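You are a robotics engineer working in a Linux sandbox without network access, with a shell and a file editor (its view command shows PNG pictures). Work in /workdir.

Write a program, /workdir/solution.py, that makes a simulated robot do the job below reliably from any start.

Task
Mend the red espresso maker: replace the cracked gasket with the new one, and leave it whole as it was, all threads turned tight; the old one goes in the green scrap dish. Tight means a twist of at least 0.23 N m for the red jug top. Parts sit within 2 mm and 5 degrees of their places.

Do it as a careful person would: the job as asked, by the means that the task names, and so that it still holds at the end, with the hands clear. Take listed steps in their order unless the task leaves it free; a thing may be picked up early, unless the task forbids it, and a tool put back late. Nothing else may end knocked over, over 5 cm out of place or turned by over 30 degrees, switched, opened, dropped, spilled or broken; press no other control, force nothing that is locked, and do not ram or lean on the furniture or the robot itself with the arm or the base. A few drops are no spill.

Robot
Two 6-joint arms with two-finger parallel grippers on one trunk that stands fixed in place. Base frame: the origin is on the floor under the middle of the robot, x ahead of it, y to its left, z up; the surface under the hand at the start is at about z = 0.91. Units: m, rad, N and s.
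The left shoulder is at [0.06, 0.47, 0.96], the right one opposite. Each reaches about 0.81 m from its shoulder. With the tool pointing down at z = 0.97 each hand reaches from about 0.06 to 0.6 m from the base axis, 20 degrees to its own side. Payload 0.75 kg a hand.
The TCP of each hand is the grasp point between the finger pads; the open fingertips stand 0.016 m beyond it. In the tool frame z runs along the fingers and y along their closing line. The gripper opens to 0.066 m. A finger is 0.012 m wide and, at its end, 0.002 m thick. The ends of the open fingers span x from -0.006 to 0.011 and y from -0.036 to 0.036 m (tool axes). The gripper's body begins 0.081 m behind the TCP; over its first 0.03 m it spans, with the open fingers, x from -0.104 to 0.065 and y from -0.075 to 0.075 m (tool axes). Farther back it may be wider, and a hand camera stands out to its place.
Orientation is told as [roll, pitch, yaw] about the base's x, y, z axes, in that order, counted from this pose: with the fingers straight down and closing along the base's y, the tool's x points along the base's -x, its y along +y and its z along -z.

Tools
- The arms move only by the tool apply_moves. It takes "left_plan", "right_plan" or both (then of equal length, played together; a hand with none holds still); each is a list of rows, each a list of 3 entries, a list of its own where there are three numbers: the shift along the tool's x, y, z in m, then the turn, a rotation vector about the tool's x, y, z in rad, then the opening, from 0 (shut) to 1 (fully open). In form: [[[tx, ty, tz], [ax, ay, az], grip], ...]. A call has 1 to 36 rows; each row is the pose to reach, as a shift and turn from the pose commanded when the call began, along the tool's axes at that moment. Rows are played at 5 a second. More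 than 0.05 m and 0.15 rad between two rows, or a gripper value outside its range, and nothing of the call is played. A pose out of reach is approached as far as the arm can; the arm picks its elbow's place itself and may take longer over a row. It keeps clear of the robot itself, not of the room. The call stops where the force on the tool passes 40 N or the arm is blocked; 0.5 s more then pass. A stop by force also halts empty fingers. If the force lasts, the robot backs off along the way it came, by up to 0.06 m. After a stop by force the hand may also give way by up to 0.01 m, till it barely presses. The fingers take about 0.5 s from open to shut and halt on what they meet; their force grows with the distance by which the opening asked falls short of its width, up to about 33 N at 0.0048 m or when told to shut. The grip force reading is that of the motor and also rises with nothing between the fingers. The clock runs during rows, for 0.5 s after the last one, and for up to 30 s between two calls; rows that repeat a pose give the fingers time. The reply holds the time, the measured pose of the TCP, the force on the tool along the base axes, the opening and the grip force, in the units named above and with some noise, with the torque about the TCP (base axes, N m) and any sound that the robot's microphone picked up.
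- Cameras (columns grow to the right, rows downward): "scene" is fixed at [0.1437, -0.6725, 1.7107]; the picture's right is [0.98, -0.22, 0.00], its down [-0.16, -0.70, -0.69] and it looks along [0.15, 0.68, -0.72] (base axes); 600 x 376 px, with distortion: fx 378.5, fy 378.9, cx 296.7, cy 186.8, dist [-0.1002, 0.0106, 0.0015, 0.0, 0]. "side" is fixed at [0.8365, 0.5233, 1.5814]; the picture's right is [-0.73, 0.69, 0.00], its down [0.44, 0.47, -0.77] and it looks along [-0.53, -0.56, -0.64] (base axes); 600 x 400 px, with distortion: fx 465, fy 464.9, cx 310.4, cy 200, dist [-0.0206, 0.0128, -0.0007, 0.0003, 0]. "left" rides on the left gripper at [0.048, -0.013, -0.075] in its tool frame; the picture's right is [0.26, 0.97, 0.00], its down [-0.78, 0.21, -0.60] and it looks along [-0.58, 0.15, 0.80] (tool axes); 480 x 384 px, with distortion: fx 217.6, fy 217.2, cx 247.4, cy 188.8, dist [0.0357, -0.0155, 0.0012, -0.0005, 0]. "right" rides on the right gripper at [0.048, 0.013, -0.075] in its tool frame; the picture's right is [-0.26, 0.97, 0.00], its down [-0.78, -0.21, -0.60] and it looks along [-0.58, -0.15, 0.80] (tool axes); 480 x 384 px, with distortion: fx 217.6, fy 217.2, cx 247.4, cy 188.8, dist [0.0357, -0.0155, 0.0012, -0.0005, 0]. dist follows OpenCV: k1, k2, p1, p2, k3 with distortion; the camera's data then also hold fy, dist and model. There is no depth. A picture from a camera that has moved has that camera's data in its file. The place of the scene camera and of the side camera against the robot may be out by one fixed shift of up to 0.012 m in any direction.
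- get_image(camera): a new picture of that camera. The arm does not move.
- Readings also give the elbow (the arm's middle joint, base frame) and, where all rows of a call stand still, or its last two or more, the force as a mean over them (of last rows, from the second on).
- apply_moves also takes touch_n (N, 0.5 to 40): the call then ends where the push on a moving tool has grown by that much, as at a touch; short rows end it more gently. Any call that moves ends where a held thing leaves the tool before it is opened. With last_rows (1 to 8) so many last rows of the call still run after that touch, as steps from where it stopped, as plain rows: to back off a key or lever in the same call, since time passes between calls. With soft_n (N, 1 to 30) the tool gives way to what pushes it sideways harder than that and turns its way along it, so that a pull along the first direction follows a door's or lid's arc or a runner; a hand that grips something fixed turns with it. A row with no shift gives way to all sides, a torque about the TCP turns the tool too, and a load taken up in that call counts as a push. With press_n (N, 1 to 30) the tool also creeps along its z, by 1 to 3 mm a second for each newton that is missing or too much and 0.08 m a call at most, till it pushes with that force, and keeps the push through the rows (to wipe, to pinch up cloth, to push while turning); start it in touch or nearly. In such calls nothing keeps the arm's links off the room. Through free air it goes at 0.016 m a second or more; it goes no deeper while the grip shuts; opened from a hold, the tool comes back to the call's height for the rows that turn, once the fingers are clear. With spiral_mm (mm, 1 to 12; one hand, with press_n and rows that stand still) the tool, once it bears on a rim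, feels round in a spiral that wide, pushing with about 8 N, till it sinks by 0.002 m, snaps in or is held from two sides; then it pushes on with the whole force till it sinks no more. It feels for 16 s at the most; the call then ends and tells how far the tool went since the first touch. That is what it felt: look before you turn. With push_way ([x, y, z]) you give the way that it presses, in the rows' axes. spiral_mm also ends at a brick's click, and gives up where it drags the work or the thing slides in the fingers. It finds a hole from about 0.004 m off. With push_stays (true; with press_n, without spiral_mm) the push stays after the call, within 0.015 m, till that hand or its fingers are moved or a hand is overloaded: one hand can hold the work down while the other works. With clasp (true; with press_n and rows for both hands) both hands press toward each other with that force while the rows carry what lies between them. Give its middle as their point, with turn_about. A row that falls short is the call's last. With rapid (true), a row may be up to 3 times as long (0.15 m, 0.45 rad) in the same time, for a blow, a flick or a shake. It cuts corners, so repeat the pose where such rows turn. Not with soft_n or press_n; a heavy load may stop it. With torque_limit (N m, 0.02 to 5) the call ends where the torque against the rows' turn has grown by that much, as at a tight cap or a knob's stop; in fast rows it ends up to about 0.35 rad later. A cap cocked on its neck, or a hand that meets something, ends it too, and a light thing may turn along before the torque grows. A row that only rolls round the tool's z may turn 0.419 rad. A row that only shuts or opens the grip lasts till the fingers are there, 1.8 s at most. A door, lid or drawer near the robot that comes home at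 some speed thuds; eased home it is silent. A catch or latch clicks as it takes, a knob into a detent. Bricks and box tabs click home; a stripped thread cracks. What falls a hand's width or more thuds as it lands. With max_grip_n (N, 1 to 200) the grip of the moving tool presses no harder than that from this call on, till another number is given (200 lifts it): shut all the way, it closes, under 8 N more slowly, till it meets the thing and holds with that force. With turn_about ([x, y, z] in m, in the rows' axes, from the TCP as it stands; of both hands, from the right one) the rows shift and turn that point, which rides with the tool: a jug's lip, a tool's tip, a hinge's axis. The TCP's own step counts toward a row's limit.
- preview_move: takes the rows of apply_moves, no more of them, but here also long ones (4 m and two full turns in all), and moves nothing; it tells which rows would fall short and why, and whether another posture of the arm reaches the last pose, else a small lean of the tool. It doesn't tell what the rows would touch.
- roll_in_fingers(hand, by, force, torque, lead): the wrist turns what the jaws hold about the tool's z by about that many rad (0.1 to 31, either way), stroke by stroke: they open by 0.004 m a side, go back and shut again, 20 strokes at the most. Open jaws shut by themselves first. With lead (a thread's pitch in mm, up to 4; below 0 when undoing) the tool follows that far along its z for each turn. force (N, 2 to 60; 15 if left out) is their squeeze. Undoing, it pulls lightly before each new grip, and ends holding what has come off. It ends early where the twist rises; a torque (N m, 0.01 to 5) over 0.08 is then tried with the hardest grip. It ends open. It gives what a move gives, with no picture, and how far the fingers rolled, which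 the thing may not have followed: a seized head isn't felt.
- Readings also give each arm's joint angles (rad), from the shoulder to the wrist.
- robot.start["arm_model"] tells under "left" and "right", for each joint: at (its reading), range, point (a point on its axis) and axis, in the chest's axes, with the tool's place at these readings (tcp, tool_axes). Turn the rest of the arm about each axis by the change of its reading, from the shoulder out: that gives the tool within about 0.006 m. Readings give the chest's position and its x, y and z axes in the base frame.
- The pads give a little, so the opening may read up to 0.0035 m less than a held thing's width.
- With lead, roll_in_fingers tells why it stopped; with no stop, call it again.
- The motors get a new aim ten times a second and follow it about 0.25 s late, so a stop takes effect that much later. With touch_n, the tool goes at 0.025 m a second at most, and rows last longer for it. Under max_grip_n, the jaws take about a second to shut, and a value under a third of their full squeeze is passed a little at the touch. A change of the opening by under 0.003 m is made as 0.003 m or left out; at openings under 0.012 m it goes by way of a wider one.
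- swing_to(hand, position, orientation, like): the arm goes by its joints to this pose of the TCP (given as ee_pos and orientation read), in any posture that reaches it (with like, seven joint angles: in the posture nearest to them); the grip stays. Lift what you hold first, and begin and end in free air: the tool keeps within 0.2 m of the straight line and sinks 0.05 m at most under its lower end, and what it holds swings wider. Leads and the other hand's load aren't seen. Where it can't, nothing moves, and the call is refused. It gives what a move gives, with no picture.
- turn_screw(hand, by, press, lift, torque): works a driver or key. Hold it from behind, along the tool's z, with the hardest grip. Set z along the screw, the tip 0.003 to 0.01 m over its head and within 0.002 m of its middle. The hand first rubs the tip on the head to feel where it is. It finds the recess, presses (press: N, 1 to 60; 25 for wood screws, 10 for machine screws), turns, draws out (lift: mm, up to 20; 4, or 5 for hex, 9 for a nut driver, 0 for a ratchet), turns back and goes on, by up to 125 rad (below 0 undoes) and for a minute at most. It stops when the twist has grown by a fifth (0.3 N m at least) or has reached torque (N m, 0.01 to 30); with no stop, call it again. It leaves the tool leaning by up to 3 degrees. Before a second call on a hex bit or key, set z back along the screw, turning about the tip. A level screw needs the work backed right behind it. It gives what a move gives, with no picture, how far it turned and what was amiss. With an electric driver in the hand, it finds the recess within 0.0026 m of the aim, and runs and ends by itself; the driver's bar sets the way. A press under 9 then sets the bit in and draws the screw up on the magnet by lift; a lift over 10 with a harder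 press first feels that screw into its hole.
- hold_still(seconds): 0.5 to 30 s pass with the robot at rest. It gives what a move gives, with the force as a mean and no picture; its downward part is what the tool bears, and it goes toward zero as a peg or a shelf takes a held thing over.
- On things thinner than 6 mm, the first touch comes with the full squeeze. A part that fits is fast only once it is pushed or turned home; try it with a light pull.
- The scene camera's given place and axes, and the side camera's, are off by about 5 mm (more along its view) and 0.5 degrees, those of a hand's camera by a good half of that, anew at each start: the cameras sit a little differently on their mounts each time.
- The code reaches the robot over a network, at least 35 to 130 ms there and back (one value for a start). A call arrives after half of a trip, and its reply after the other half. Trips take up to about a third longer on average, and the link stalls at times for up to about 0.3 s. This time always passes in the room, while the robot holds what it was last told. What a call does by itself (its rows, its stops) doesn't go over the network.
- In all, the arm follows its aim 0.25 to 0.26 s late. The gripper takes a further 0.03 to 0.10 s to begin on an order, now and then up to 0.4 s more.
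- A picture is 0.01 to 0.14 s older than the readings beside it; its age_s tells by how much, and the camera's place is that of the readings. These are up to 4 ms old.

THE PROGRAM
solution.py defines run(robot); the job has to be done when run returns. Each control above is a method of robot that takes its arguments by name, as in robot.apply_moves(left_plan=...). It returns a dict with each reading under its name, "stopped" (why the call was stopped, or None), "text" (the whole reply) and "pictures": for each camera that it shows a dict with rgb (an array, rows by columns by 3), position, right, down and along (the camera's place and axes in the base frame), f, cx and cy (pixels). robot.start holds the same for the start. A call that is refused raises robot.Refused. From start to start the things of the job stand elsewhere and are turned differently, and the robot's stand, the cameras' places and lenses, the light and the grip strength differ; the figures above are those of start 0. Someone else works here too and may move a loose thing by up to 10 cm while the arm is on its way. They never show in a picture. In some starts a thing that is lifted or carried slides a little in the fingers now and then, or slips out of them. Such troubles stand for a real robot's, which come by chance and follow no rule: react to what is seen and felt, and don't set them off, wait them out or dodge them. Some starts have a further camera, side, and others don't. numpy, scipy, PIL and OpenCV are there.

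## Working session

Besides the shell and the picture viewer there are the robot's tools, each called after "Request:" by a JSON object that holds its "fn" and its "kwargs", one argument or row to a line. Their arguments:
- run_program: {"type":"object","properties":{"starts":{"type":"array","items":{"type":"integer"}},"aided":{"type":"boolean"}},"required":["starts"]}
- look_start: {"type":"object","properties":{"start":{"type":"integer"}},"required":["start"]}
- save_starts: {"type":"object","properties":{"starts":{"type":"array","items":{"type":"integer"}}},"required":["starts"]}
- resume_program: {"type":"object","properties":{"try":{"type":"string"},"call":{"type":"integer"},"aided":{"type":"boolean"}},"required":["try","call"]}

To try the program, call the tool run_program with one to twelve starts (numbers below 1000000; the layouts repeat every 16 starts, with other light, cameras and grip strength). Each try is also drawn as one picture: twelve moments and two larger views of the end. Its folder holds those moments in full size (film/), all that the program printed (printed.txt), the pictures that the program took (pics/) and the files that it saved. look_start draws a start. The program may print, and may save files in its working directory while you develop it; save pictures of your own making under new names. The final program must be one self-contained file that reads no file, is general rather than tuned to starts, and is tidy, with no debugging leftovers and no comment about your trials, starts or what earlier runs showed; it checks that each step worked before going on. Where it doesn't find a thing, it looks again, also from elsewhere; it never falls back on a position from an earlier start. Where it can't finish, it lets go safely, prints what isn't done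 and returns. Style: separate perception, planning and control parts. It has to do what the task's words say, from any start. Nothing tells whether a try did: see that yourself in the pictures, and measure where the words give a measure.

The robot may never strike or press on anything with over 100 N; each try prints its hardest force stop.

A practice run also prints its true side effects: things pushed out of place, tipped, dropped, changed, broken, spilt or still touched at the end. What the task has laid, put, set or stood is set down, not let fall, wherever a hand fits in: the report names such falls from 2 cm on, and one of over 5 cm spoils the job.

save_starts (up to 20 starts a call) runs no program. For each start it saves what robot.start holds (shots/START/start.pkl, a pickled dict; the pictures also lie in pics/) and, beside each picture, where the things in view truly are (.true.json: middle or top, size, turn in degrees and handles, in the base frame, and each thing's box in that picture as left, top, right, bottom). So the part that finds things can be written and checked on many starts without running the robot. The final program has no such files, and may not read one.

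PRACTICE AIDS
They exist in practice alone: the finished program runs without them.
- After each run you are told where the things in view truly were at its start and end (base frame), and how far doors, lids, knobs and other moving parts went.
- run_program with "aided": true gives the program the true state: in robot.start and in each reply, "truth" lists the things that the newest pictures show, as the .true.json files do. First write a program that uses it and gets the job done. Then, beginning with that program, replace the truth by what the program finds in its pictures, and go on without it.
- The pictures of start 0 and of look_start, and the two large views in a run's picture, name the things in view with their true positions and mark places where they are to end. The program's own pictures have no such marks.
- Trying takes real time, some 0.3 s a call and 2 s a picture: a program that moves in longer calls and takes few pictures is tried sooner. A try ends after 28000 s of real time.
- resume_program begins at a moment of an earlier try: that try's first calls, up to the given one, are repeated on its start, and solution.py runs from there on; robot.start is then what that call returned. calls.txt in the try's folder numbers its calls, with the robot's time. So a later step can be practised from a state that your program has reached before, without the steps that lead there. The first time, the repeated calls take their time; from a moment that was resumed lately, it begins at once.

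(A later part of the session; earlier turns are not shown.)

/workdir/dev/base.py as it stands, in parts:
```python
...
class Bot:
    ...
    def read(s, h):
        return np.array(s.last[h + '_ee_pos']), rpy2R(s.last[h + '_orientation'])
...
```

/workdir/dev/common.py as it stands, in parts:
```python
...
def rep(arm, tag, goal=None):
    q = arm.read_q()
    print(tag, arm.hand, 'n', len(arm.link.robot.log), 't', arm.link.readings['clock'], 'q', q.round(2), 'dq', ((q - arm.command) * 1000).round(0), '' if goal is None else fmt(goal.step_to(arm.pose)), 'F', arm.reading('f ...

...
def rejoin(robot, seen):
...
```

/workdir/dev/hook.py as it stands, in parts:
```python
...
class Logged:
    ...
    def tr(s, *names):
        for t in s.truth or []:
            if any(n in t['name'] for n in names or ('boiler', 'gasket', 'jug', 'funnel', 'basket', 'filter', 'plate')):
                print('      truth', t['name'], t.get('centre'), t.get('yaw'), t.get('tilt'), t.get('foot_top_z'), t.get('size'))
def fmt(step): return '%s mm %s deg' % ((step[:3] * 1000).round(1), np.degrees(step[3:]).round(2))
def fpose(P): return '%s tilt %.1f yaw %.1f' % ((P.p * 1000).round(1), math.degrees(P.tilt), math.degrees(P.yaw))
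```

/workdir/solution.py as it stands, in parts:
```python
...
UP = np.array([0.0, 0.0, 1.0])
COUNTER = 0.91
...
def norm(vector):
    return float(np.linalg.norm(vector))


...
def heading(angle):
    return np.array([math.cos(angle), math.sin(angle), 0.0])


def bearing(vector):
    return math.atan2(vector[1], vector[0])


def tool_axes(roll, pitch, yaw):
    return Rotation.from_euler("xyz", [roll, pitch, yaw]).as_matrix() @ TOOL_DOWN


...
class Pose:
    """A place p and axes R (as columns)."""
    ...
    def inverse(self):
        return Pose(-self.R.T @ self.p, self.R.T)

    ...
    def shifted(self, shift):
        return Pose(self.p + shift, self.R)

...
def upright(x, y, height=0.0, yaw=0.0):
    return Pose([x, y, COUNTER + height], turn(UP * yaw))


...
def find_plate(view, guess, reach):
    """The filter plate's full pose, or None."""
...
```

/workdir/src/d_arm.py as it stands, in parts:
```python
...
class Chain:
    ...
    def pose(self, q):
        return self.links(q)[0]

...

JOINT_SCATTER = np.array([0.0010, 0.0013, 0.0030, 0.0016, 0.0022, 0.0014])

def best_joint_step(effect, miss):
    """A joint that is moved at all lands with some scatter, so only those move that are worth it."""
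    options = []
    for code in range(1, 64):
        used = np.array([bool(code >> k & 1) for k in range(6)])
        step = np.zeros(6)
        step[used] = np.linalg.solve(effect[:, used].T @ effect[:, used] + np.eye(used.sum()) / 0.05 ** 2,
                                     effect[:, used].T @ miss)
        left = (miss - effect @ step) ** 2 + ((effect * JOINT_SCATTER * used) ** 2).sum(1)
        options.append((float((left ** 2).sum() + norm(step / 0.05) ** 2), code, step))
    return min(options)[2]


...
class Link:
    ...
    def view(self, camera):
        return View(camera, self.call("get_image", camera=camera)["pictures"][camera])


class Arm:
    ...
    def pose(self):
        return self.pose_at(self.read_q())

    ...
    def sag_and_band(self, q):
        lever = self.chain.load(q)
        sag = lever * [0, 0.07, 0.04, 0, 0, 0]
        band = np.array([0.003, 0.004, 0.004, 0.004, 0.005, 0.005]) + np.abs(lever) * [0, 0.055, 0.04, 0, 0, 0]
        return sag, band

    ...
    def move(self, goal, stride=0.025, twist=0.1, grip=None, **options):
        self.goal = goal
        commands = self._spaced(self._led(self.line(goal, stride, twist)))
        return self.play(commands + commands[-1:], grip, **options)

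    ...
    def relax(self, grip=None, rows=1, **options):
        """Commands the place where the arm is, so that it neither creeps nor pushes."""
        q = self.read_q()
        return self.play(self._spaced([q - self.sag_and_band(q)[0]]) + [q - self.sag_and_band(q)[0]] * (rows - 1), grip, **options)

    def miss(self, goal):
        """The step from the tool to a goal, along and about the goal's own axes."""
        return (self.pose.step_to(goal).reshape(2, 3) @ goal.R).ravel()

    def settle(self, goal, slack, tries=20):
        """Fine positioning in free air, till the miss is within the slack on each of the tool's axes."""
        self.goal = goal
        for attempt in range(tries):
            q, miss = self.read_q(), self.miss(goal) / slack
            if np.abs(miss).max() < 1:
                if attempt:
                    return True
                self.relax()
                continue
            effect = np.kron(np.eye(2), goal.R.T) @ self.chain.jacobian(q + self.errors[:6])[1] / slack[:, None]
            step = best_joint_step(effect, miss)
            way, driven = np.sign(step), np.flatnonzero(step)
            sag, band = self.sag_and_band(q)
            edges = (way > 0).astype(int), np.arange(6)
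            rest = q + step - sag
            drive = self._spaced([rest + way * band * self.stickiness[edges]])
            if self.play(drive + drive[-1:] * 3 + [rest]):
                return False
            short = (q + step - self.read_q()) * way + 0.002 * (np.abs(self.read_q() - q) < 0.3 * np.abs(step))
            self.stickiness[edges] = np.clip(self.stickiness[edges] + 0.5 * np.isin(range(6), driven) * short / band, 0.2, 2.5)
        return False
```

```bash
cd /workdir; cat dev/e9.py; echo ------; cat dev/e10.py; echo -----; cat dev/e11.py; echo -----; cat dev/e13.py; echo ----; cat dev/views.py dev/show.sh dev/mont.py dev/j1.py
```

```text
STIFF = np.array([125, 280, 250, 95, 90, 11.0])
def explore(robot, seen):
    link, cm, L, R, jug = survey(robot, seen)
    def look(arm):
        before = arm.pose; v = arm.look(); seen.append(v); print('  located', v.located, v.matches, 'surprise', fmt(before.step_to(arm.pose))); robot.tr('boiler', 'jug', 'crack', 'funnel', 'basket'); return v
    az = bearing(jug.p - R.chain.shoulder) - 0.35
    Rh = tool_axes(0, -math.radians(90 - 22), az)
    def hold_pose(jug, back, up=0.0):
        return Pose(jug.p + UP * (0.036 + up) - heading(az) * back - Rh @ [0.0045, 0, 0.0165], Rh)
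    q0 = R.q_for(hold_pose(jug, 0.10, 0.1), np.array([1.2, 0.1, 1.8, -1.2, 0.5, 1.2]))
    q1 = R.q_for(hold_pose(jug, 0.10, 0.1), np.array([1.2, 0.1, 1.8, 1.2, 0.5, -1.2]))
    print(q0, q1)
    R.swing(min((q0[0], q1[0]), key=lambda q: abs(q[3])))
    R.move(hold_pose(jug, 0.06, 0.0)); rep(R, 'low', R.goal); v = look(R)
    R.move(hold_pose(jug, 0.035, 0.0), 0.01); rep(R, 'near', R.goal); print(R.settle(R.goal)); rep(R, 'near', R.goal); v = look(R)
    for back in (0.015, 0.003):
        R.move(hold_pose(jug, back, 0.0), 0.005); rep(R, 'in', R.goal); print(R.settle(R.goal)); rep(R, 'in', R.goal); v = look(R)
    R.relax(); R.relax(0.0, 4); rep(R, 'shut', R.goal); v = look(R)
    def offset(q, F, at=None):
        pose, axes, points = L.chain.links(q)
        p = pose.p if at is None else pose.outward(at)
        return np.cross(axes, p - points)[:, 2] * -F / STIFF
    def spanner(angle, roll=0.0, up=0.0):
        return jug @ Pose([0, 0, 0], turn(UP * angle)) @ Pose([0.0265, 0.0142, 0.1315 + up], tool_axes(0, 0, math.radians(39.2 + 180) - roll))
    L.move(spanner(0, 0.15, 0.06)); rep(L, 'above', L.goal); v = look(L)
    jug, size, share = fit_edges([v], jug, [.01, .01, 0, 0, 0, 0], jug_edges, (15, 8, 4, 3)); jug = handle_yaw([v], jug); print('jug', fpose(jug), size, share)
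    L.move(spanner(0, 0.15, 0.022), 0.01); L.settle(L.goal); v = look(L)
    L.move(spanner(0, 0.15), 0.005); L.settle(L.goal); rep(L, 'in', L.goal); v = look(L)
    L.move(spanner(0), twist=0.04); rep(L, 'contact', L.goal); v = look(L)
    a = 0
    for k in range(14):
        step = 0.03 if k < 8 else 0.1
        path = [L.q_for(spanner(a + step * s))[0] for s in (0.33, 0.66, 1)]
        a += step
        cs = L._led(path)
        L.play(cs + cs[-1:] * 2); rep(L, 'crank', spanner(a))
        v = look(L)
    L.move(spanner(a, 0.15), twist=0.05); L.move(spanner(a, 0.15, 0.06), 0.01); look(R)
    R.relax(1.0, 3); R.move(hold_pose(jug, 0.10, 0.02), 0.015); look(R)
    az = bearing(jug.p - L.chain.shoulder)
    sgn = np.sign(L.chain.links(L.read_q())[1][5][2])
    def roll(by, step, **k):
        n = int(abs(by) / step + 0.5); c = L.command.copy()
        why = L.play([c + [0, 0, 0, 0, 0, sgn * by * (i + 1) / n] for i in range(n)], **k)
        rep(L, 'roll %s %s' % (by, k))
        return why
    L.move(Pose(jug.p + UP * 0.195, tool_axes(0, 0, az - 1)))
    for stroke in range(3):
        Rt = tool_axes(0, 0, az - 2.7)
        if stroke: roll(-5.4, 0.4)
        L.move(Pose(jug.p + UP * 0.19, Rt)); v = look(L)
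        jug, size, share = fit_edges([v], jug, [.01, .01, 0.0, 0, 0, 0], jug_edges, (15, 8, 4, 3)); print('jug', fpose(jug), size, share)
        t = {t['name']: t for t in robot.truth}; jug.p[2] = t['red jug top']['foot_top_z'][0] - 0.049
        goal = Pose(jug.p + UP * KNOB_HEIGHT - Rt @ [0.001, 0, 0.007], Rt)
        L.move(goal, 0.01, grip=0.5); print(L.settle(goal)); rep(L, 'settled', goal)
        L.relax(); L.relax(0.0, 3); rep(L, 'shut', goal)
        for k in range(9):
            roll(0.6, 0.12); v = look(L)
        p = L.pose
        L.move(p.shifted(UP * 0.012), 0.003); rep(L, 'pull', L.goal); look(L); look(R)
        t = {t['name']: t for t in robot.truth}
        if t['two-cup boiler']['foot_top_z'][0] < 0.913:
            L.move(p.shifted(UP * 0.05), 0.005); look(L); look(R); seen.append(link.view('side')); robot.tr()
            return
        L.move(p, 0.003); L.relax(0.5, 3); L.move(p.shifted(UP * 0.03))
------
RESUME = ('011', 134)

STIFF = np.array([125, 280, 250, 95, 90, 11.0])
def explore(robot, seen):
    link, cm, L, R, jug = survey(robot, seen)
    def look(arm):
        before = arm.pose; v = arm.look(); seen.append(v); print('  located', v.located, v.matches, 'surprise', fmt(before.step_to(arm.pose))); robot.tr('boiler', 'jug', 'crack', 'funnel', 'basket'); return v
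    az = bearing(jug.p - R.chain.shoulder) - 0.35
    Rh = tool_axes(0, -math.radians(90 - 22), az)
    def hold_pose(jug, back, up=0.0):
        return Pose(jug.p + UP * (0.036 + up) - heading(az) * back - Rh @ [0.0045, 0, 0.0165], Rh)
    q0 = R.q_for(hold_pose(jug, 0.10, 0.1), np.array([1.2, 0.1, 1.8, -1.2, 0.5, 1.2]))
    q1 = R.q_for(hold_pose(jug, 0.10, 0.1), np.array([1.2, 0.1, 1.8, 1.2, 0.5, -1.2]))
    print(q0, q1)
    R.swing(min((q0[0], q1[0]), key=lambda q: abs(q[3])))
    R.move(hold_pose(jug, 0.06, 0.0)); rep(R, 'low', R.goal); v = look(R)
    R.move(hold_pose(jug, 0.035, 0.0), 0.01); rep(R, 'near', R.goal); print(R.settle(R.goal)); rep(R, 'near', R.goal); v = look(R)
    for back in (0.015, 0.003):
        R.move(hold_pose(jug, back, 0.0), 0.005); rep(R, 'in', R.goal); print(R.settle(R.goal)); rep(R, 'in', R.goal); v = look(R)
    R.relax(); R.relax(0.0, 4); rep(R, 'shut', R.goal); v = look(R)
    def offset(q, F, at=None):
        pose, axes, points = L.chain.links(q)
        p = pose.p if at is None else pose.outward(at)
        return np.cross(axes, p - points)[:, 2] * -F / STIFF
    def spanner(angle, roll=0.0, up=0.0):
        return jug @ Pose([0, 0, 0], turn(UP * angle)) @ Pose([0.0265, 0.0142, 0.1315 + up], tool_axes(0, 0, math.radians(39.2 + 180) - roll))
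    L.move(spanner(0, 0.15, 0.06)); rep(L, 'above', L.goal); v = look(L)
    jug, size, share = fit_edges([v], jug, [.01, .01, 0, 0, 0, 0], jug_edges, (15, 8, 4, 3)); jug = handle_yaw([v], jug); print('jug', fpose(jug), size, share)
    L.move(spanner(0, 0.15, 0.022), 0.01); L.settle(L.goal); v = look(L)
    L.move(spanner(0, 0.15), 0.005); L.settle(L.goal); rep(L, 'in', L.goal); v = look(L)
    L.move(spanner(0), twist=0.04); rep(L, 'contact', L.goal); v = look(L)
    a = 0
    for k in range(14):
        step = 0.03 if k < 8 else 0.1
        path = [L.q_for(spanner(a + step * s))[0] for s in (0.33, 0.66, 1)]
        a += step
        cs = L._led(path)
        L.play(cs + cs[-1:] * 2); rep(L, 'crank', spanner(a))
        v = look(L)
    L.move(spanner(a, 0.15), twist=0.05); L.move(spanner(a, 0.15, 0.06), 0.01); look(R)
    R.relax(1.0, 3); R.move(hold_pose(jug, 0.10, 0.02), 0.015); look(R)
    az = bearing(jug.p - L.chain.shoulder)
    sgn = np.sign(L.chain.links(L.read_q())[1][5][2])
    def roll(by, step, **k):
        n = int(abs(by) / step + 0.5); c = L.command.copy()
        why = L.play([c + [0, 0, 0, 0, 0, sgn * by * (i + 1) / n] for i in range(n)], **k)
        rep(L, 'roll %s %s' % (by, k))
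        return why
    L.move(Pose(jug.p + UP * 0.195, tool_axes(0, 0, az - 1)))
    for stroke in range(5):
        Rt = tool_axes(0, 0, az - 2.7)
        if stroke: roll(-5.4, 0.4)
        L.move(Pose(jug.p + UP * 0.19, Rt)); v = look(L)
        jug, size, share = fit_edges([v], jug, [.01, .01, 0.0, 0, 0, 0], jug_edges, (15, 8, 4, 3)); print('jug', fpose(jug), size, share)
        t = {t['name']: t for t in robot.truth}; jug.p[2] = t['red jug top']['foot_top_z'][0] - 0.049
        goal = Pose(jug.p + UP * KNOB_HEIGHT - Rt @ [0.001, 0, 0.007], Rt)
        L.move(goal, 0.01, grip=0.5); print(L.settle(goal)); rep(L, 'settled', goal)
        L.relax(); L.relax(0.0, 3); rep(L, 'shut', goal)
        q = L.read_q(); base = q - L.sag_and_band(q)[0]
        L.play([base + offset(q, 12)] * 2); rep(L, 'press', goal)
        for k in range(3):
            c = L.command.copy()
            L.play([c + [0, 0, 0, 0, 0, sgn * 1.8 * (i + 1) / 10] - offset(q, 2.0) * (i + 1) / 10 for i in range(10)]); rep(L, 'roll'); v = look(L)
        p = L.pose
        L.move(p.shifted(UP * 0.012), 0.003); rep(L, 'pull', L.goal); look(L); look(R)
        t = {t['name']: t for t in robot.truth}
        if t['two-cup boiler']['foot_top_z'][0] < 0.913:
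            L.move(p.shifted(UP * 0.03), 0.005); look(L); look(R); seen.append(link.view('side')); robot.tr()
            return rest(robot, seen, link, cm, L, R, jug, look, offset, hold_pose)
        L.move(p, 0.003); L.relax(0.5, 3); L.move(p.shifted(UP * 0.03))
-----

def rest(robot, seen, link, cm, L, R, jug, look, offset, hold_pose):
    here = L.pose
    pot = upright(0.378, 0.1175)
    R.move(R.pose.shifted([-0.02, -0.06, 0.03]))
    spot = np.array([0.33, 0.33]); turned = bearing(np.r_[spot, 0] - L.chain.shoulder) - bearing(here.p - L.chain.shoulder)
    Rt = turn(UP * turned) @ here.R
    L.move(Pose(np.r_[spot, here.p[2]], Rt)); look(L)
    z = here.p[2] - (0.994 - 0.91)
    L.move(Pose(np.r_[spot, z + 0.008], Rt), 0.015); rep(L, 'low', L.goal); look(L)
    L.move(Pose(np.r_[spot, z - 0.003], Rt), 0.003); rep(L, 'down', L.goal); look(L)
    L.relax(); L.relax(0.6, 3); L.move(Pose(np.r_[spot, z + 0.05], Rt)); look(L)
    az = bearing(pot.p - L.chain.shoulder)
    L.swing(L.q_for(Pose(pot.p + UP * 0.17, tool_axes(0, 0, az)), L.read_q() * [1, 1, 1, 1, 1, 0])[0])
    for h, yaw in ((0.13, 0), (0.10, 0), (0.088, 0), (0.088, 1.5), (0.088, -1.5)):
        L.move(Pose(pot.p + UP * h, tool_axes(0, 0, az + yaw)), grip=1.0); rep(L, 'view', L.goal); look(L)
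    L.move(Pose(pot.p + UP * 0.17, tool_axes(0, 0, az))); L.move(Pose([0.33, 0.33, 1.12], tool_axes(0, 0, -0.5)))
    for back, up in ((0.06, 0.02), (0.035, 0.02), (0.03, 0.04)):
        R.move(hold_pose(pot, back, up)); look(R)
-----
RESUME = ('012', 8)
TIP = np.array([0.0045, 0, 0.0166])
def explore(robot, seen):
    link, cm, L, R, look = rejoin(robot, seen)
    pot = upright(0.3806, 0.127); az = bearing(pot.p - L.chain.shoulder)
    Rt = tool_axes(0, 0, az)
    def at(c, h): return Pose(np.r_[c[:2], COUNTER + h] - Rt @ TIP, Rt)
    def settle(goal, slack):
        n = len(robot.log); ok = L.settle(goal, slack); print('settle', ok, len(robot.log) - n, fmt(L.miss(goal)))
    FINE = np.array([0.002, 0.0007, 0.0005, 0.007, 0.02, 0.05])
    L.move(at(pot.p, 0.085)); v = look(L); plate = find_plate(v, upright(0.3806, 0.127, 0.064), 0.02); print('plate', fpose(plate))
    for h in (0.0645, 0.0635, 0.0625, 0.0615, 0.0605):
        L.move(at(plate.p, 0.072), 0.006); v = look(L); plate = find_plate(v, upright(*plate.p[:2], 0.064), 0.02); print('plate', fpose(plate))
        settle(at(plate.p, 0.072), FINE * 2)
        goal = at(plate.p, h + plate.p[2] - 0.974)
        print('=== height', h)
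        settle(goal, FINE); v = look(L); print('miss', fmt(L.miss(goal)))
        L.relax(0.0, 6, max_grip_n=10); rep(L, 'shut'); v = look(L); print('miss', fmt(L.miss(goal)))
        p = find_plate(v, upright(*plate.p[:2], 0.064), 0.02); print('plate', fpose(p), 'in hand', fpose(L.pose.inverse() @ p))
        here = L.pose
        L.move(here.shifted(UP * 0.012), 0.003); rep(L, 'lifted'); v = look(L)
        p = find_plate(v, upright(*plate.p[:2], 0.076), 0.02) or find_plate(v, upright(*plate.p[:2], 0.064), 0.02); print('plate', fpose(p), 'in hand', fpose(L.pose.inverse() @ p))
        seen.append(link.view('side')); robot.tr('boiler', 'crack', 'funnel', 'plate')
        settle(here.shifted(UP * 0.004), FINE * 2); settle(here, FINE)
        L.relax(1.0, 4); seen.append(link.view('side')); robot.tr('boiler', 'crack', 'funnel', 'plate')
----
exec(open('/workdir/dev/lib.py').read())
def load(run):
    d = sorted(glob.glob('/workdir/runs/%s*' % run))[-1]
    start, log = pickle.load(open(d + '/log.pkl', 'rb'))
    extra = pickle.load(open(d + '/extra.pkl', 'rb'))
    pics = [('scene', start['pictures']['scene'], start, start.get('truth'))]
    last = start
    for n, k, r in log:
        if n == 'get_image': pics.append((k['camera'], r['pictures'][k['camera']], last, r.get('truth')))
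        elif 'left_ee_pos' in r: last = r
    views = []
    for (cam, pic, rd, tr), e in zip(pics, extra):
        v = View(cam, pic); v.pose = Pose(e[1], e[2]); v.located = e[3]; v.truth = tr; v.readings = rd
        if cam in HANDS: v.opening = rd[cam + '_opening']
        views.append(v)
    return views
def draw(v, sets, scale=3, crop=None, gamma=0.7):
    im = (255 * (v.rgb / 255.) ** gamma).astype(np.uint8)
    im = cv2.resize(im, None, fx=scale, fy=scale, interpolation=cv2.INTER_CUBIC)
    for pts, col in sets:
        for u in v.project(np.asarray(pts).reshape(-1, 3)):
            if abs(u).max() < 5000: cv2.circle(im, tuple(((u + 0.5) * scale - 0.5).round().astype(int).tolist()), 1, col, -1)
    if crop is not None:
        c = ((v.project(crop[0]) + 0.5) * scale).astype(int); h = crop[1]
        im = cv2.copyMakeBorder(im, 2 * h, 2 * h, 2 * h, 2 * h, cv2.BORDER_CONSTANT)[c[1] + h:c[1] + 3 * h, c[0] + h:c[0] + 3 * h]
    return im
def sheet(ims, cols, out='/workdir/pics/m.png'):
    h = max(i.shape[0] for i in ims); w = max(i.shape[1] for i in ims)
    M = np.zeros((h * ((len(ims) + cols - 1) // cols), w * cols, 3), np.uint8)
    for k, i in enumerate(ims): M[k // cols * h:k // cols * h + i.shape[0], k % cols * w:k % cols * w + i.shape[1]] = i
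    cv2.imwrite(out, M[..., ::-1])
#!/bin/bash
# show.sh RUN [from-pattern]
d=$(ls -d /workdir/runs/$1* | tail -1)
sed -n "/${2:-.}/,\$p" $d/printed.txt | grep -v '^  located True' | cut -c1-${3:-230} | sed 's/ \[0.9[0-9]*, [0-9.]*\] \[0.*//'
import sys
from PIL import Image, ImageDraw
def mont(files, out, cols=3, scale=1.0):
    ims=[Image.open(f).convert('RGB') for f in files]
    w=int(max(i.size[0] for i in ims)*scale); h=int(max(i.size[1] for i in ims)*scale)
    rows=(len(ims)+cols-1)//cols
    M=Image.new('RGB',(w*cols,h*rows))
    for k,(f,i) in enumerate(zip(files,ims)):
        i=i.resize((int(i.size[0]*scale),int(i.size[1]*scale)),Image.BICUBIC)
        ImageDraw.Draw(i).text((4,4),f.split('/')[-1],fill=(255,255,0))
        M.paste(i,((k%cols)*w,(k//cols)*h))
    M.save(out)
if __name__=='__main__':
    mont(sys.argv[3:], '/workdir/pics/m.png', int(sys.argv[1]), float(sys.argv[2]))
exec(open('/workdir/dev/lib.py').read())
import sys
def track(run, hand='left'):
    s, log = pickle.load(open(sorted(glob.glob('/workdir/runs/%s*' % run))[0] + '/log.pkl', 'rb'))
    class Rb: start = s
    link = Link(Rb); arm = Arm(link, hand, None); ch = arm.chain
    cmd = arm.read_q(); out = []
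    for i, (n, k, r) in enumerate(log):
        if 'left_ee_pos' not in r: continue
        link.readings = r; rows = []
        if n == 'swing_to' and k['hand'] == hand: cmd = np.array(k['like'])[JOINTS]; rows = [cmd]
        elif hand + '_plan' in k:
            base = ch.pose(cmd)
            for t, a, g in k[hand + '_plan']:
                cmd = ch.solve(base @ Pose(t, turn(a)), cmd)[0]; rows.append(cmd)
        out.append((i + 1, n, r['clock'], rows, arm.read_q(), r))
    return arm, out
if __name__ == '__main__':
    arm, out = track(sys.argv[1])
    last = None
    for i, n, t, rows, q, r in out:
        if int(sys.argv[2]) <= i <= int(sys.argv[3]) and rows:
            f = lambda x: ' '.join('%6.1f' % (v * 1000) for v in x[:5])
            print(i, t, len(rows), '| q-drive', f(last - rows[max(0, len(rows) - 2)]), '| moved', f(q - last), '| q-cmd', f(q - rows[-1]))
        last = q
```

View /workdir/start0/pics/000_scene.png

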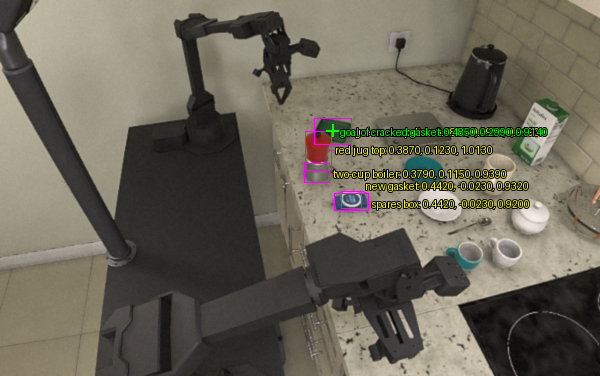

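```bash
cd /workdir; cat dev/lib.py; ls runs/017_start0/pics | head -60; ls runs/012_start0/pics | tail -20; tail -30 runs/017_start0/printed.txt | cut -c1-220
```

```text
import glob
for f in sorted(glob.glob('/workdir/src/*.py')) + ['/workdir/dev/hook.py']:
    exec(compile(open(f).read(), f, 'exec'))
182_left.json
182_left.png
186_left.json
186_left.png
167_left.json
167_left.png
171_left.json
171_left.png
175_left.json
175_left.png
177_left.json
177_left.png
179_left.json
179_left.png
181_left.json
181_left.png
184_left.json
184_left.png
188_right.json
188_right.png
190_right.json
190_right.png
193_right.json
193_right.png
 1.00 270.6   11.0    6.8   12.0   12.0   13.0   13.0 |    9.4    9.0   15.6   10.2    8.6   15.1 |   -1.6    2.2    3.6   -1.8   -4.4    2.1
 0.00 271.5    0.0  -24.1   -7.8    0.0    0.0    0.0 |    3.7   10.0    3.3    1.0    6.6    9.1 |    3.7   34.1   11.1    1.0    6.6    9.1
 0.00 272.3    0.0  -24.1   -7.8    0.0    0.0    0.0 |    2.8   10.5    0.0    1.3    6.9    9.0 |    2.8   34.6    7.8    1.3    6.9    9.0
 0.00 273.1    0.0  -24.1   -7.8    0.0    0.0    0.0 |    2.7   10.3   -0.5    1.3    6.7    9.0 |    2.7   34.4    7.3    1.3    6.7    9.0
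play  273.9    0.0  -24.1   -7.8    0.0    0.0    0.0 |    2.5   10.1   -0.9    1.1    7.1    8.9 |    2.5   34.2    6.9    1.1    7.1    8.9
play  274.7    0.0  -24.1   -7.8    0.0    0.0    0.0 |    2.5    9.5   -1.1    0.3    6.8    8.9 |    2.5   33.6    6.7    0.3    6.8    8.9
play  275.5    0.0  -24.1   -7.8    0.0    0.0    0.0 |    2.5    9.3   -1.4    0.3    6.5    8.9 |    2.5   33.4    6.3    0.3    6.5    8.9
play  276.3    0.0  -24.1   -7.8    0.0    0.0    0.0 |    2.5    9.4   -2.8    0.1    7.1    8.9 |    2.5   33.6    5.0    0.1    7.1    8.9
clock: 276.3
left_ee_pos: [0.3752, 0.1219, 1.0167]
left_orientation: [-0.112, 0.021, -0.794]
left_force: [-0.5, 0.2, -1.8]
left_mean force: [-0.76, 0.35, -1.85]
left_torque: [-0.03, 0.02, -0.02]
left_opening: 0.066
left_grasp_force: 0.1
left_joint angles: [0.787, 0.407, 0.0, 1.152, 0.112, 1.604, -0.003]
left_elbow: [0.1819, 0.3469, 1.2119]
right_ee_pos: [0.2595, -0.0189, 1.02]
right_orientation: [0.154, -1.199, 0.593]
right_force: [-0.6, 0.9, -0.9]
right_mean force: [-0.14, 0.28, -0.19]
right_torque: [0.01, -0.02, -0.02]
right_opening: 0.066
right_grasp_force: 0.1
right_joint angles: [1.375, 0.063, 0.0, 2.086, -1.778, 0.586, 2.128]
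right_elbow: [0.0752, -0.3929, 1.2558]
left joints allow a turn about the tool's z of: [2.967, -2.967]
chest position: [-0.0, -0.0001, 0.96]
chest axes: [[1.0, 0.0, 0.0], [0.0, 1.0, 0.0], [0.0, 0.0, 1.0]]
```

```bash
cd /workdir; python3 dev/mont.py 3 1.2 runs/012_start0/pics/{175,177,179,181}_left.png runs/012_start0/pics/{190,193}_right.png
```

```text
(no output)
```

View /workdir/pics/m.png

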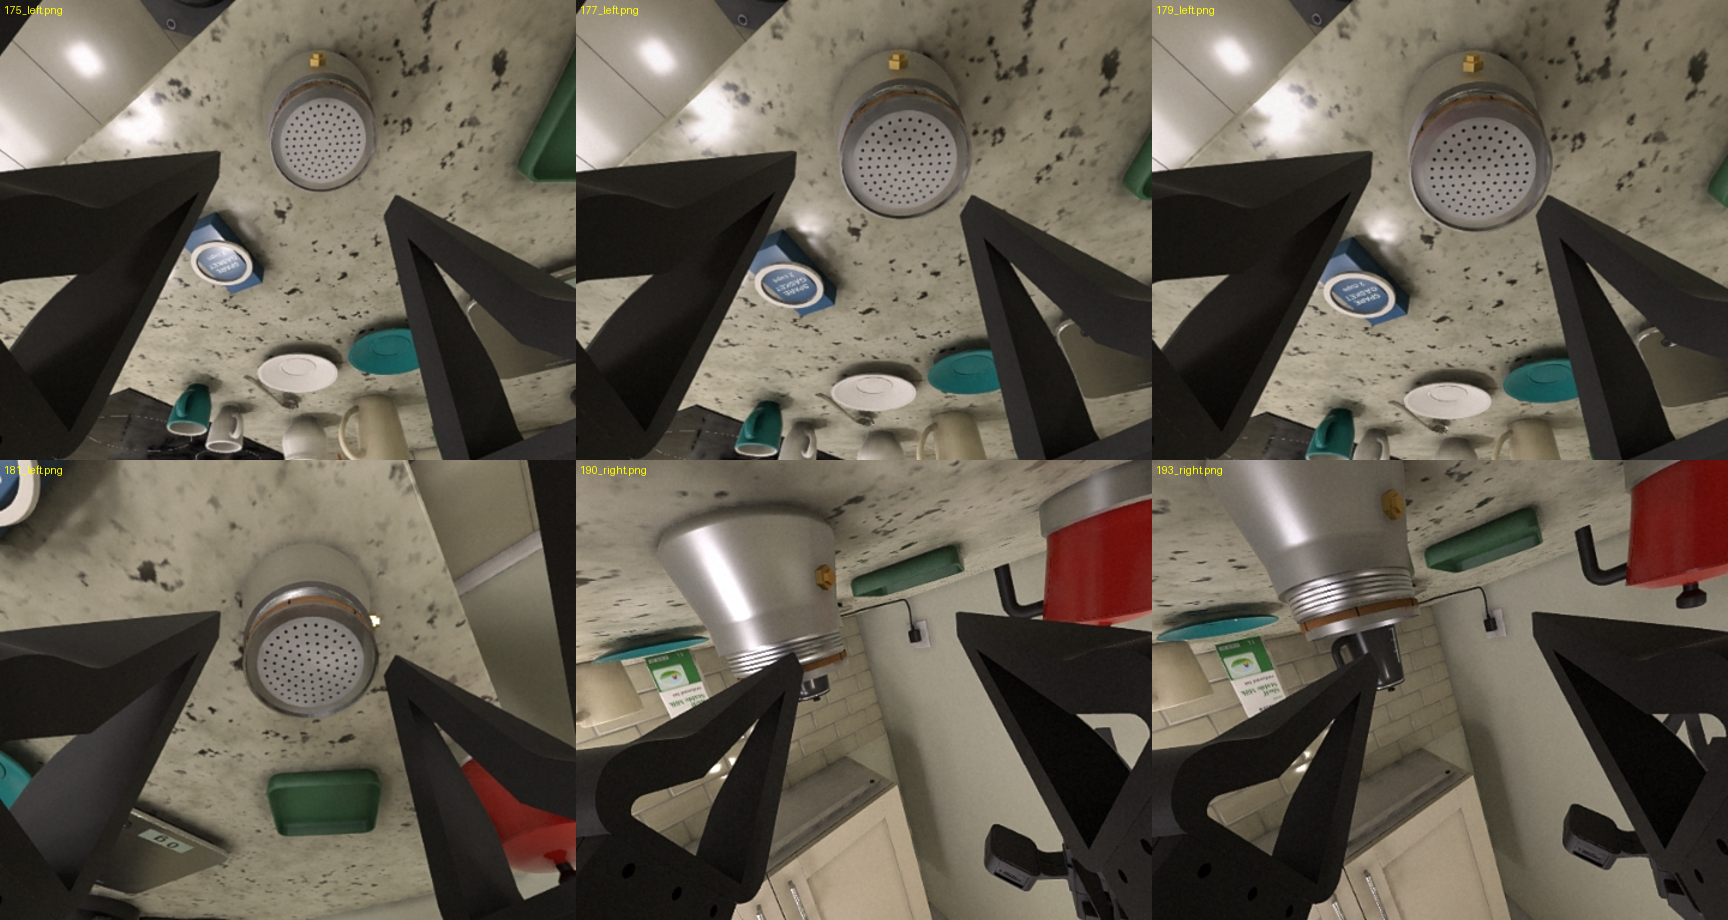

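```bash
cd /workdir; python3 - <<'E'
s = open('src/d_arm.py').read()
s = s.replace("JOINT_SCATTER = np.array([0.0010, 0.0013, 0.0030, 0.0016, 0.0022, 0.0014])", "JOINT_SCATTER = np.array([0.0010, 0.0013, 0.0022, 0.0016, 0.0022, 0.0014])")
old = s[s.index("        left = (miss - effect @ step) ** 2"):s.index("    return min(options)[2]")]
new = '''        left = miss - effect @ step
        cost = (left ** 2).sum() + ((effect * JOINT_SCATTER * used) ** 2).sum() + norm(step / 0.05) ** 2
        options.append((max(np.abs(left).max(), 0.7), float(cost), code, step))
'''
s = s.replace(old, new).replace("return min(options)[2]", "return min(options)[3]")
s = s.replace("sag = lever * [0, 0.07, 0.04, 0, 0, 0]", "sag = lever * [0, 0.07, 0.027, 0, 0, 0]")
s = s.replace("np.abs(lever) * [0, 0.055, 0.04, 0, 0, 0]", "np.abs(lever) * [0, 0.055, 0.025, 0, 0, 0]")
s = s.replace("+ 0.5 * np.isin(range(6), driven) * short / band, 0.2, 2.5)", "+ 0.3 * np.isin(range(6), driven) * short / band, 0.4, 1.6)")
open('src/d_arm.py', 'w').write(s)
E
cat > dev/e14.py <<'E'
RESUME = ('012', 8)
TIP = np.array([0.0045, 0, 0.0166])
def explore(robot, seen):
    link, cm, L, R, look = rejoin(robot, seen)
    pot = upright(0.3806, 0.127); az = bearing(pot.p - L.chain.shoulder)
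    Rt = tool_axes(0, 0, az)
    def at(c, h, Rt=Rt): return Pose(np.r_[c[:2], COUNTER + h] - Rt @ TIP, Rt)
    def settle(goal, slack):
        n = len(robot.log); ok = L.settle(goal, slack); print('settle', ok, len(robot.log) - n, fmt(L.miss(goal)))
    FINE = np.array([0.002, 0.0007, 0.0005, 0.007, 0.02, 0.05])
    L.move(at(pot.p, 0.085)); v = look(L); plate = find_plate(v, upright(0.3806, 0.127, 0.064), 0.02); print('plate', fpose(plate))
    L.move(at(plate.p, 0.072), 0.006); v = look(L); plate = find_plate(v, upright(*plate.p[:2], 0.064), 0.02); print('plate', fpose(plate))
    settle(at(plate.p, 0.072), FINE * 2)
    goal = at(plate.p, 0.0627 + plate.p[2] - 0.9743)
    settle(goal, FINE); v = look(L); print('miss', fmt(L.miss(goal)))
    L.relax(0.0, 6, max_grip_n=10); rep(L, 'shut'); v = look(L); print('miss', fmt(L.miss(goal)))
    p = find_plate(v, upright(*plate.p[:2], 0.064), 0.02); print('plate', fpose(p), 'in hand', fpose(L.pose.inverse() @ p))
    here = L.pose
    L.move(here.shifted(UP * 0.02), 0.004); rep(L, 'lifted'); v = look(L)
    p = find_plate(v, upright(*plate.p[:2], 0.084), 0.02); print('plate', fpose(p), 'in hand', fpose(L.pose.inverse() @ p))
    held = L.pose.inverse() @ p
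    seen.append(link.view('side')); robot.tr('boiler', 'crack', 'funnel', 'plate'); look(R)
    spot = np.array([0.345, 0.22]); R2 = tool_axes(0, 0, bearing(np.r_[spot, 0] - L.chain.shoulder))
    L.move(at(spot, 0.083, R2)); L.move(at(spot, 0.012, R2)); v = look(L)
    p = find_plate(v, L.pose @ held, 0.01); print('plate', fpose(p), 'in hand', fpose(L.pose.inverse() @ p))
    settle(at(spot, 0.0022, R2), FINE * [3, 3, 1, 1, 1, 2]); look(L)
    L.relax(1.0, 4); v = look(L); p = find_plate(v, upright(*spot, 0.003), 0.01); print('plate', fpose(p))
    L.move(at(spot, 0.03, R2), 0.006); v = look(L, 'plate');  p = find_plate(v, upright(*spot, 0.003), 0.01); print('plate', fpose(p))
    L.move(at(spot, 0.10, R2)); L.move(at(plate.p, 0.10)); look(L, 'boiler', 'crack', 'funnel', 'plate')
    print('CALLS', len(robot.log))
    L.move(at(plate.p, 0.07)); look(L)
    L.move(at(plate.p + heading(az) * 0.02, 0.07)); look(L)
    look(R); seen.append(link.view('side')); robot.tr('boiler', 'crack', 'funnel', 'plate')
E
cat src/*.py dev/hook.py dev/common.py dev/e14.py > solution.py
```

```text
(no output)
```

Request:
{"fn": "resume_program", "kwargs": {
  "try": "012_start0",
  "call": 152,
  "aided": true
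}}

```text
start 0: the program ran to its end; ended at 275 s after 40 calls; force stops 0; side effects: none; picture: runs/018_start0/film.png
truly, at the start (base frame, m): two-cup boiler middle [0.379, 0.115, 0.939], turned -136.0 degrees; new gasket middle [0.442, -0.023, 0.932], turned -96.0 degrees; red jug top middle [0.387, 0.123, 1.013], turned -136.0 degrees; scrap top [0.485, 0.299, 0.914], turned 148.0 degrees; green scrap dish middle [0.485, 0.299, 0.919], turned 148.0 degrees; spares box middle [0.442, -0.023, 0.92], turned -96.0 degrees; kitchen scale tare button middle [0.664, 0.185, 0.929], slid to -0.0 (shut 0.0, open 0.002)
truly, at the end (base frame, m): two-cup boiler middle [0.379, 0.119, 0.939], turned -120.0 degrees; two-cup funnel middle [0.379, 0.119, 0.944], turned -119.0 degrees; new gasket middle [0.442, -0.023, 0.932], turned -96.0 degrees; filter plate middle [0.343, 0.21, 0.913], turned -114.0 degrees; red jug top middle [0.339, 0.32, 0.963], turned 172.0 degrees; cracked gasket middle [0.379, 0.119, 0.971], turned -119.0 degrees; scrap top [0.485, 0.299, 0.914], turned 148.0 degrees; spares box middle [0.442, -0.023, 0.92], turned -96.0 degrees; green scrap dish middle [0.485, 0.299, 0.919], turned 148.0 degrees; kitchen scale tare button middle [0.664, 0.185, 0.929], slid to -0.0 (shut 0.0, open 0.002); pantry cupboard drawer middle [0.54, 0.285, 0.781], slid to 0.0 (shut 0.0, open 0.475); saucer middle [0.7, 0.05, 0.918], turned -90.0 degrees; saucer middle [0.68, -0.09, 0.918], turned -90.0 degrees; top cutlery unit drawer middle [0.54, -0.148, 0.78], slid to 0.0 (shut 0.0, open 0.475); kitchen scale middle [0.75, 0.24, 0.919], turned -90.0 degrees
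truly, parts that move: kitchen scale tare button slides from 0 (shut) to 2 (open) mm: -0 at the start, -0 to -0 on the way, -0 at the end; pantry cupboard drawer slides from 0 (shut) to 475 (open) mm: 0 at the start, 0 to 0 on the way, 0 at the end; top cutlery unit drawer slides from 0 (shut) to 475 (open) mm: 0 at the start, 0 to 0 on the way, 0 at the end
e [380.5 127.2 974.6] tilt 0.2 yaw 0.3 in hand [ 4.7 -0.1 15.1] tilt 179.8 yaw 132.7
lifted left n 24 t 249.0 q [ 0.79  0.42  1.14  0.11  1.6  -0.01] dq [ 0. 46. 10.  0.  0.  4.]  F [0.1, -0.6, -3.5] T [-0.11, -0.1, 0.02] o 0.0554 8.7 None
  located True 433 surprise [-0.2 -0.  -0.1] mm [ 0.02 -0.05 -0.11] deg
plate [380.  127.2 995.1] tilt 0.3 yaw 0.4 in hand [ 4.7 -0.1 15.1] tilt 179.8 yaw 132.7
      truth two-cup boiler [0.379, 0.119, 0.939] -120.0 0 [0.91, 0.968] [0.077, 0.077, 0.058]
      truth two-cup funnel [0.379, 0.119, 0.944] -119.0 0 [0.918, 0.971] [0.054, 0.054, 0.053]
      truth filter plate [0.379, 0.118, 0.995] -119.0 0 [0.992, 0.998] [0.056, 0.056, 0.005]
      truth cracked gasket [0.379, 0.119, 0.971] -119.0 0 [0.969, 0.973] [0.057, 0.057, 0.004]
  located True 299 surprise [0.1 0.9 1. ] mm [ 0.03 -0.74 -0.14] deg
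  located True 292 surprise [ 1.1  0.6 -0.6] mm [0.02 0.1  0.24] deg
plate [348.8 220.6 924.9] tilt 0.1 yaw 6.4 in hand [ 4.7 -0.1 15.1] tilt 179.8 yaw 132.7
settle True 4 [ 0.2  0.5 -0. ] mm [ 0.09 -0.41 -0.4 ] deg
  located True 232 surprise [ 0.3 -0.1  0.4] mm [-0.07 -0.06 -0.06] deg
  located True 251 surprise [-0.1  0.1 -0. ] mm [-0.03  0.02  0.05] deg
plate [345.  219.5 913. ] tilt 0.2 yaw 5.6
  located True 413 surprise [-0.3 -0.1  0.1] mm [ 0.06 -0.03 -0.15] deg
      truth filter plate [0.343, 0.21, 0.913] -114.0 0 [0.91, 0.915] [0.056, 0.056, 0.005]
plate [344.8 219.5 913.2] tilt 0.3 yaw 5.6
  located True 568 surprise [-1.5 -0.9  0.2] mm [ 0.02  0.04 -0.13] deg
      truth two-cup boiler [0.379, 0.119, 0.939] -120.0 0 [0.91, 0.968] [0.077, 0.077, 0.058]
      truth two-cup funnel [0.379, 0.119, 0.944] -119.0 0 [0.918, 0.971] [0.054, 0.054, 0.053]
      truth filter plate [0.343, 0.21, 0.913] -114.0 0 [0.91, 0.915] [0.056, 0.056, 0.005]
      truth cracked gasket [0.379, 0.119, 0.971] -119.0 0 [0.969, 0.973] [0.057, 0.057, 0.004]
CALLS 42
  located True 452 surprise [0.7 0.3 0. ] mm [-0.01  0.01  0.09] deg
  located True 493 surprise [ 0.   0.1 -0. ] mm [-0.02  0.08  0.07] deg
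  located True 262 surprise [-0.4 -0.1  0.4] mm [ 0.06  0.08 -0.03] deg
      truth two-cup boiler [0.379, 0.119, 0.939] -120.0 0 [0.91, 0.968] [0.077, 0.077, 0.058]
      truth two-cup funnel [0.379, 0.119, 0.944] -119.0 0 [0.918, 0.971] [0.054, 0.054, 0.053]
      truth filter plate [0.343, 0.21, 0.913] -114.0 0 [0.91, 0.915] [0.056, 0.056, 0.005]
      truth cracked gasket [0.379, 0.119, 0.971] -119.0 0 [0.969, 0.973] [0.057, 0.057, 0.004]
```

```bash
cd /workdir; ls runs | tail -1; dev/show.sh 018 RESUMED; ls runs/018*/pics | grep png
```

```text
018_start0
=== RESUMED
mount [ 4.3  0.1 -5. ] mm [ 0.11 -0.07  0.01] deg
jug [381.2 123.9 910. ] tilt 0.0 yaw -0.0 1.006708842054045 0.6185185185185185
jug [381.2 123.9 910. ] tilt 0.0 yaw 44.0
errors [ 1.69  0.47 -0.25 -6.28 -0.87  0.37] [-3.9  1.6  1.4]
errors [-0.5  -0.43  0.77  1.53  0.58 -2.41] [8.  8.3 3. ]
plate [380.5 127.2 974.4] tilt 0.3 yaw 0.3
plate [380.5 127.2 974.5] tilt 0.2 yaw 0.3
settle True 1 [-0.9 -0.5 -0.6] mm [ 0.07 -0.03  0.13] deg
settle True 5 [ 0.2 -0.2  0.1] mm [-0.04 -0.3  -0.08] deg
miss [ 0.2  0.  -0. ] mm [ 0.01 -0.29 -0.12] deg
shut left n 22 t 246.3 q [ 0.79  0.42  1.21  0.11  1.53 -0.02] dq [ 0. 24.  5.  0.  0.  0.]  F [-0.1, -1.0, 0.0] T [-0.04, -0.03, 0.0] o 0.0554 9.7 None
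miss [0.2 0.  0.1] mm [ 0.   -0.27 -0.1 ] deg
plate [380.5 127.2 974.6] tilt 0.2 yaw 0.3 in hand [ 4.7 -0.1 15.1] tilt 179.8 yaw 132.7
lifted left n 24 t 249.0 q [ 0.79  0.42  1.14  0.11  1.6  -0.01] dq [ 0. 46. 10.  0.  0.  4.]  F [0.1, -0.6, -3.5] T [-0.11, -0.1, 0.02] o 0.0554 8.7 None
plate [380.  127.2 995.1] tilt 0.3 yaw 0.4 in hand [ 4.7 -0.1 15.1] tilt 179.8 yaw 132.7
      truth two-cup boiler [0.379, 0.119, 0.939] -120.0 0
      truth two-cup funnel [0.379, 0.119, 0.944] -119.0 0
      truth filter plate [0.379, 0.118, 0.995] -119.0 0
      truth cracked gasket [0.379, 0.119, 0.971] -119.0 0
plate [348.8 220.6 924.9] tilt 0.1 yaw 6.4 in hand [ 4.7 -0.1 15.1] tilt 179.8 yaw 132.7
settle True 4 [ 0.2  0.5 -0. ] mm [ 0.09 -0.41 -0.4 ] deg
plate [345.  219.5 913. ] tilt 0.2 yaw 5.6
      truth filter plate [0.343, 0.21, 0.913] -114.0 0
plate [344.8 219.5 913.2] tilt 0.3 yaw 5.6
      truth two-cup boiler [0.379, 0.119, 0.939] -120.0 0
      truth two-cup funnel [0.379, 0.119, 0.944] -119.0 0
      truth filter plate [0.343, 0.21, 0.913] -114.0 0
      truth cracked gasket [0.379, 0.119, 0.971] -119.0 0
CALLS 42
      truth two-cup boiler [0.379, 0.119, 0.939] -120.0 0
      truth two-cup funnel [0.379, 0.119, 0.944] -119.0 0
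      truth filter plate [0.343, 0.21, 0.913] -114.0 0
      truth cracked gasket [0.379, 0.119, 0.971] -119.0 0
182_left.png
186_left.png
189_left.png
196_left.png
199_left.png
201_left.png
202_side.png
203_right.png
206_left.png
212_left.png
214_left.png
216_left.png
219_left.png
221_left.png
224_left.png
225_right.png
226_side.png
```

```bash
cd /workdir; cat > dev/v1.py <<'E'
import sys
from PIL import Image
import numpy as np, cv2
# v1.py cols scale  file:cx:cy:half ...
cols, scale = int(sys.argv[1]), float(sys.argv[2]); ims = []
for a in sys.argv[3:]:
    f, cx, cy, h = a.split(':'); cx, cy, h = int(cx), int(cy), int(h)
    im = Image.open(f).convert('RGB').crop((cx - h, cy - h, cx + h, cy + h)).resize((int(2 * h * scale),) * 2, Image.BICUBIC)
    ims.append((255 * (np.array(im) / 255.) ** 0.8).astype(np.uint8))
h = max(i.shape[0] for i in ims); M = np.zeros((h * ((len(ims) + cols - 1) // cols), h * cols, 3), np.uint8)
for k, i in enumerate(ims): M[k // cols * h:k // cols * h + i.shape[0], k % cols * h:k % cols * h + i.shape[1]] = i
cv2.imwrite('/workdir/pics/m.png', M[..., ::-1])
E
P=runs/018_start0/pics; python3 dev/v1.py 3 3 $P/219_left.png:272:130:90 $P/221_left.png:272:160:90 $P/224_left.png:262:120:90 $P/201_left.png:272:160:90 $P/214_left.png:272:160:90 $P/203_right.png:260:130:90
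```

```text
(no output)
```

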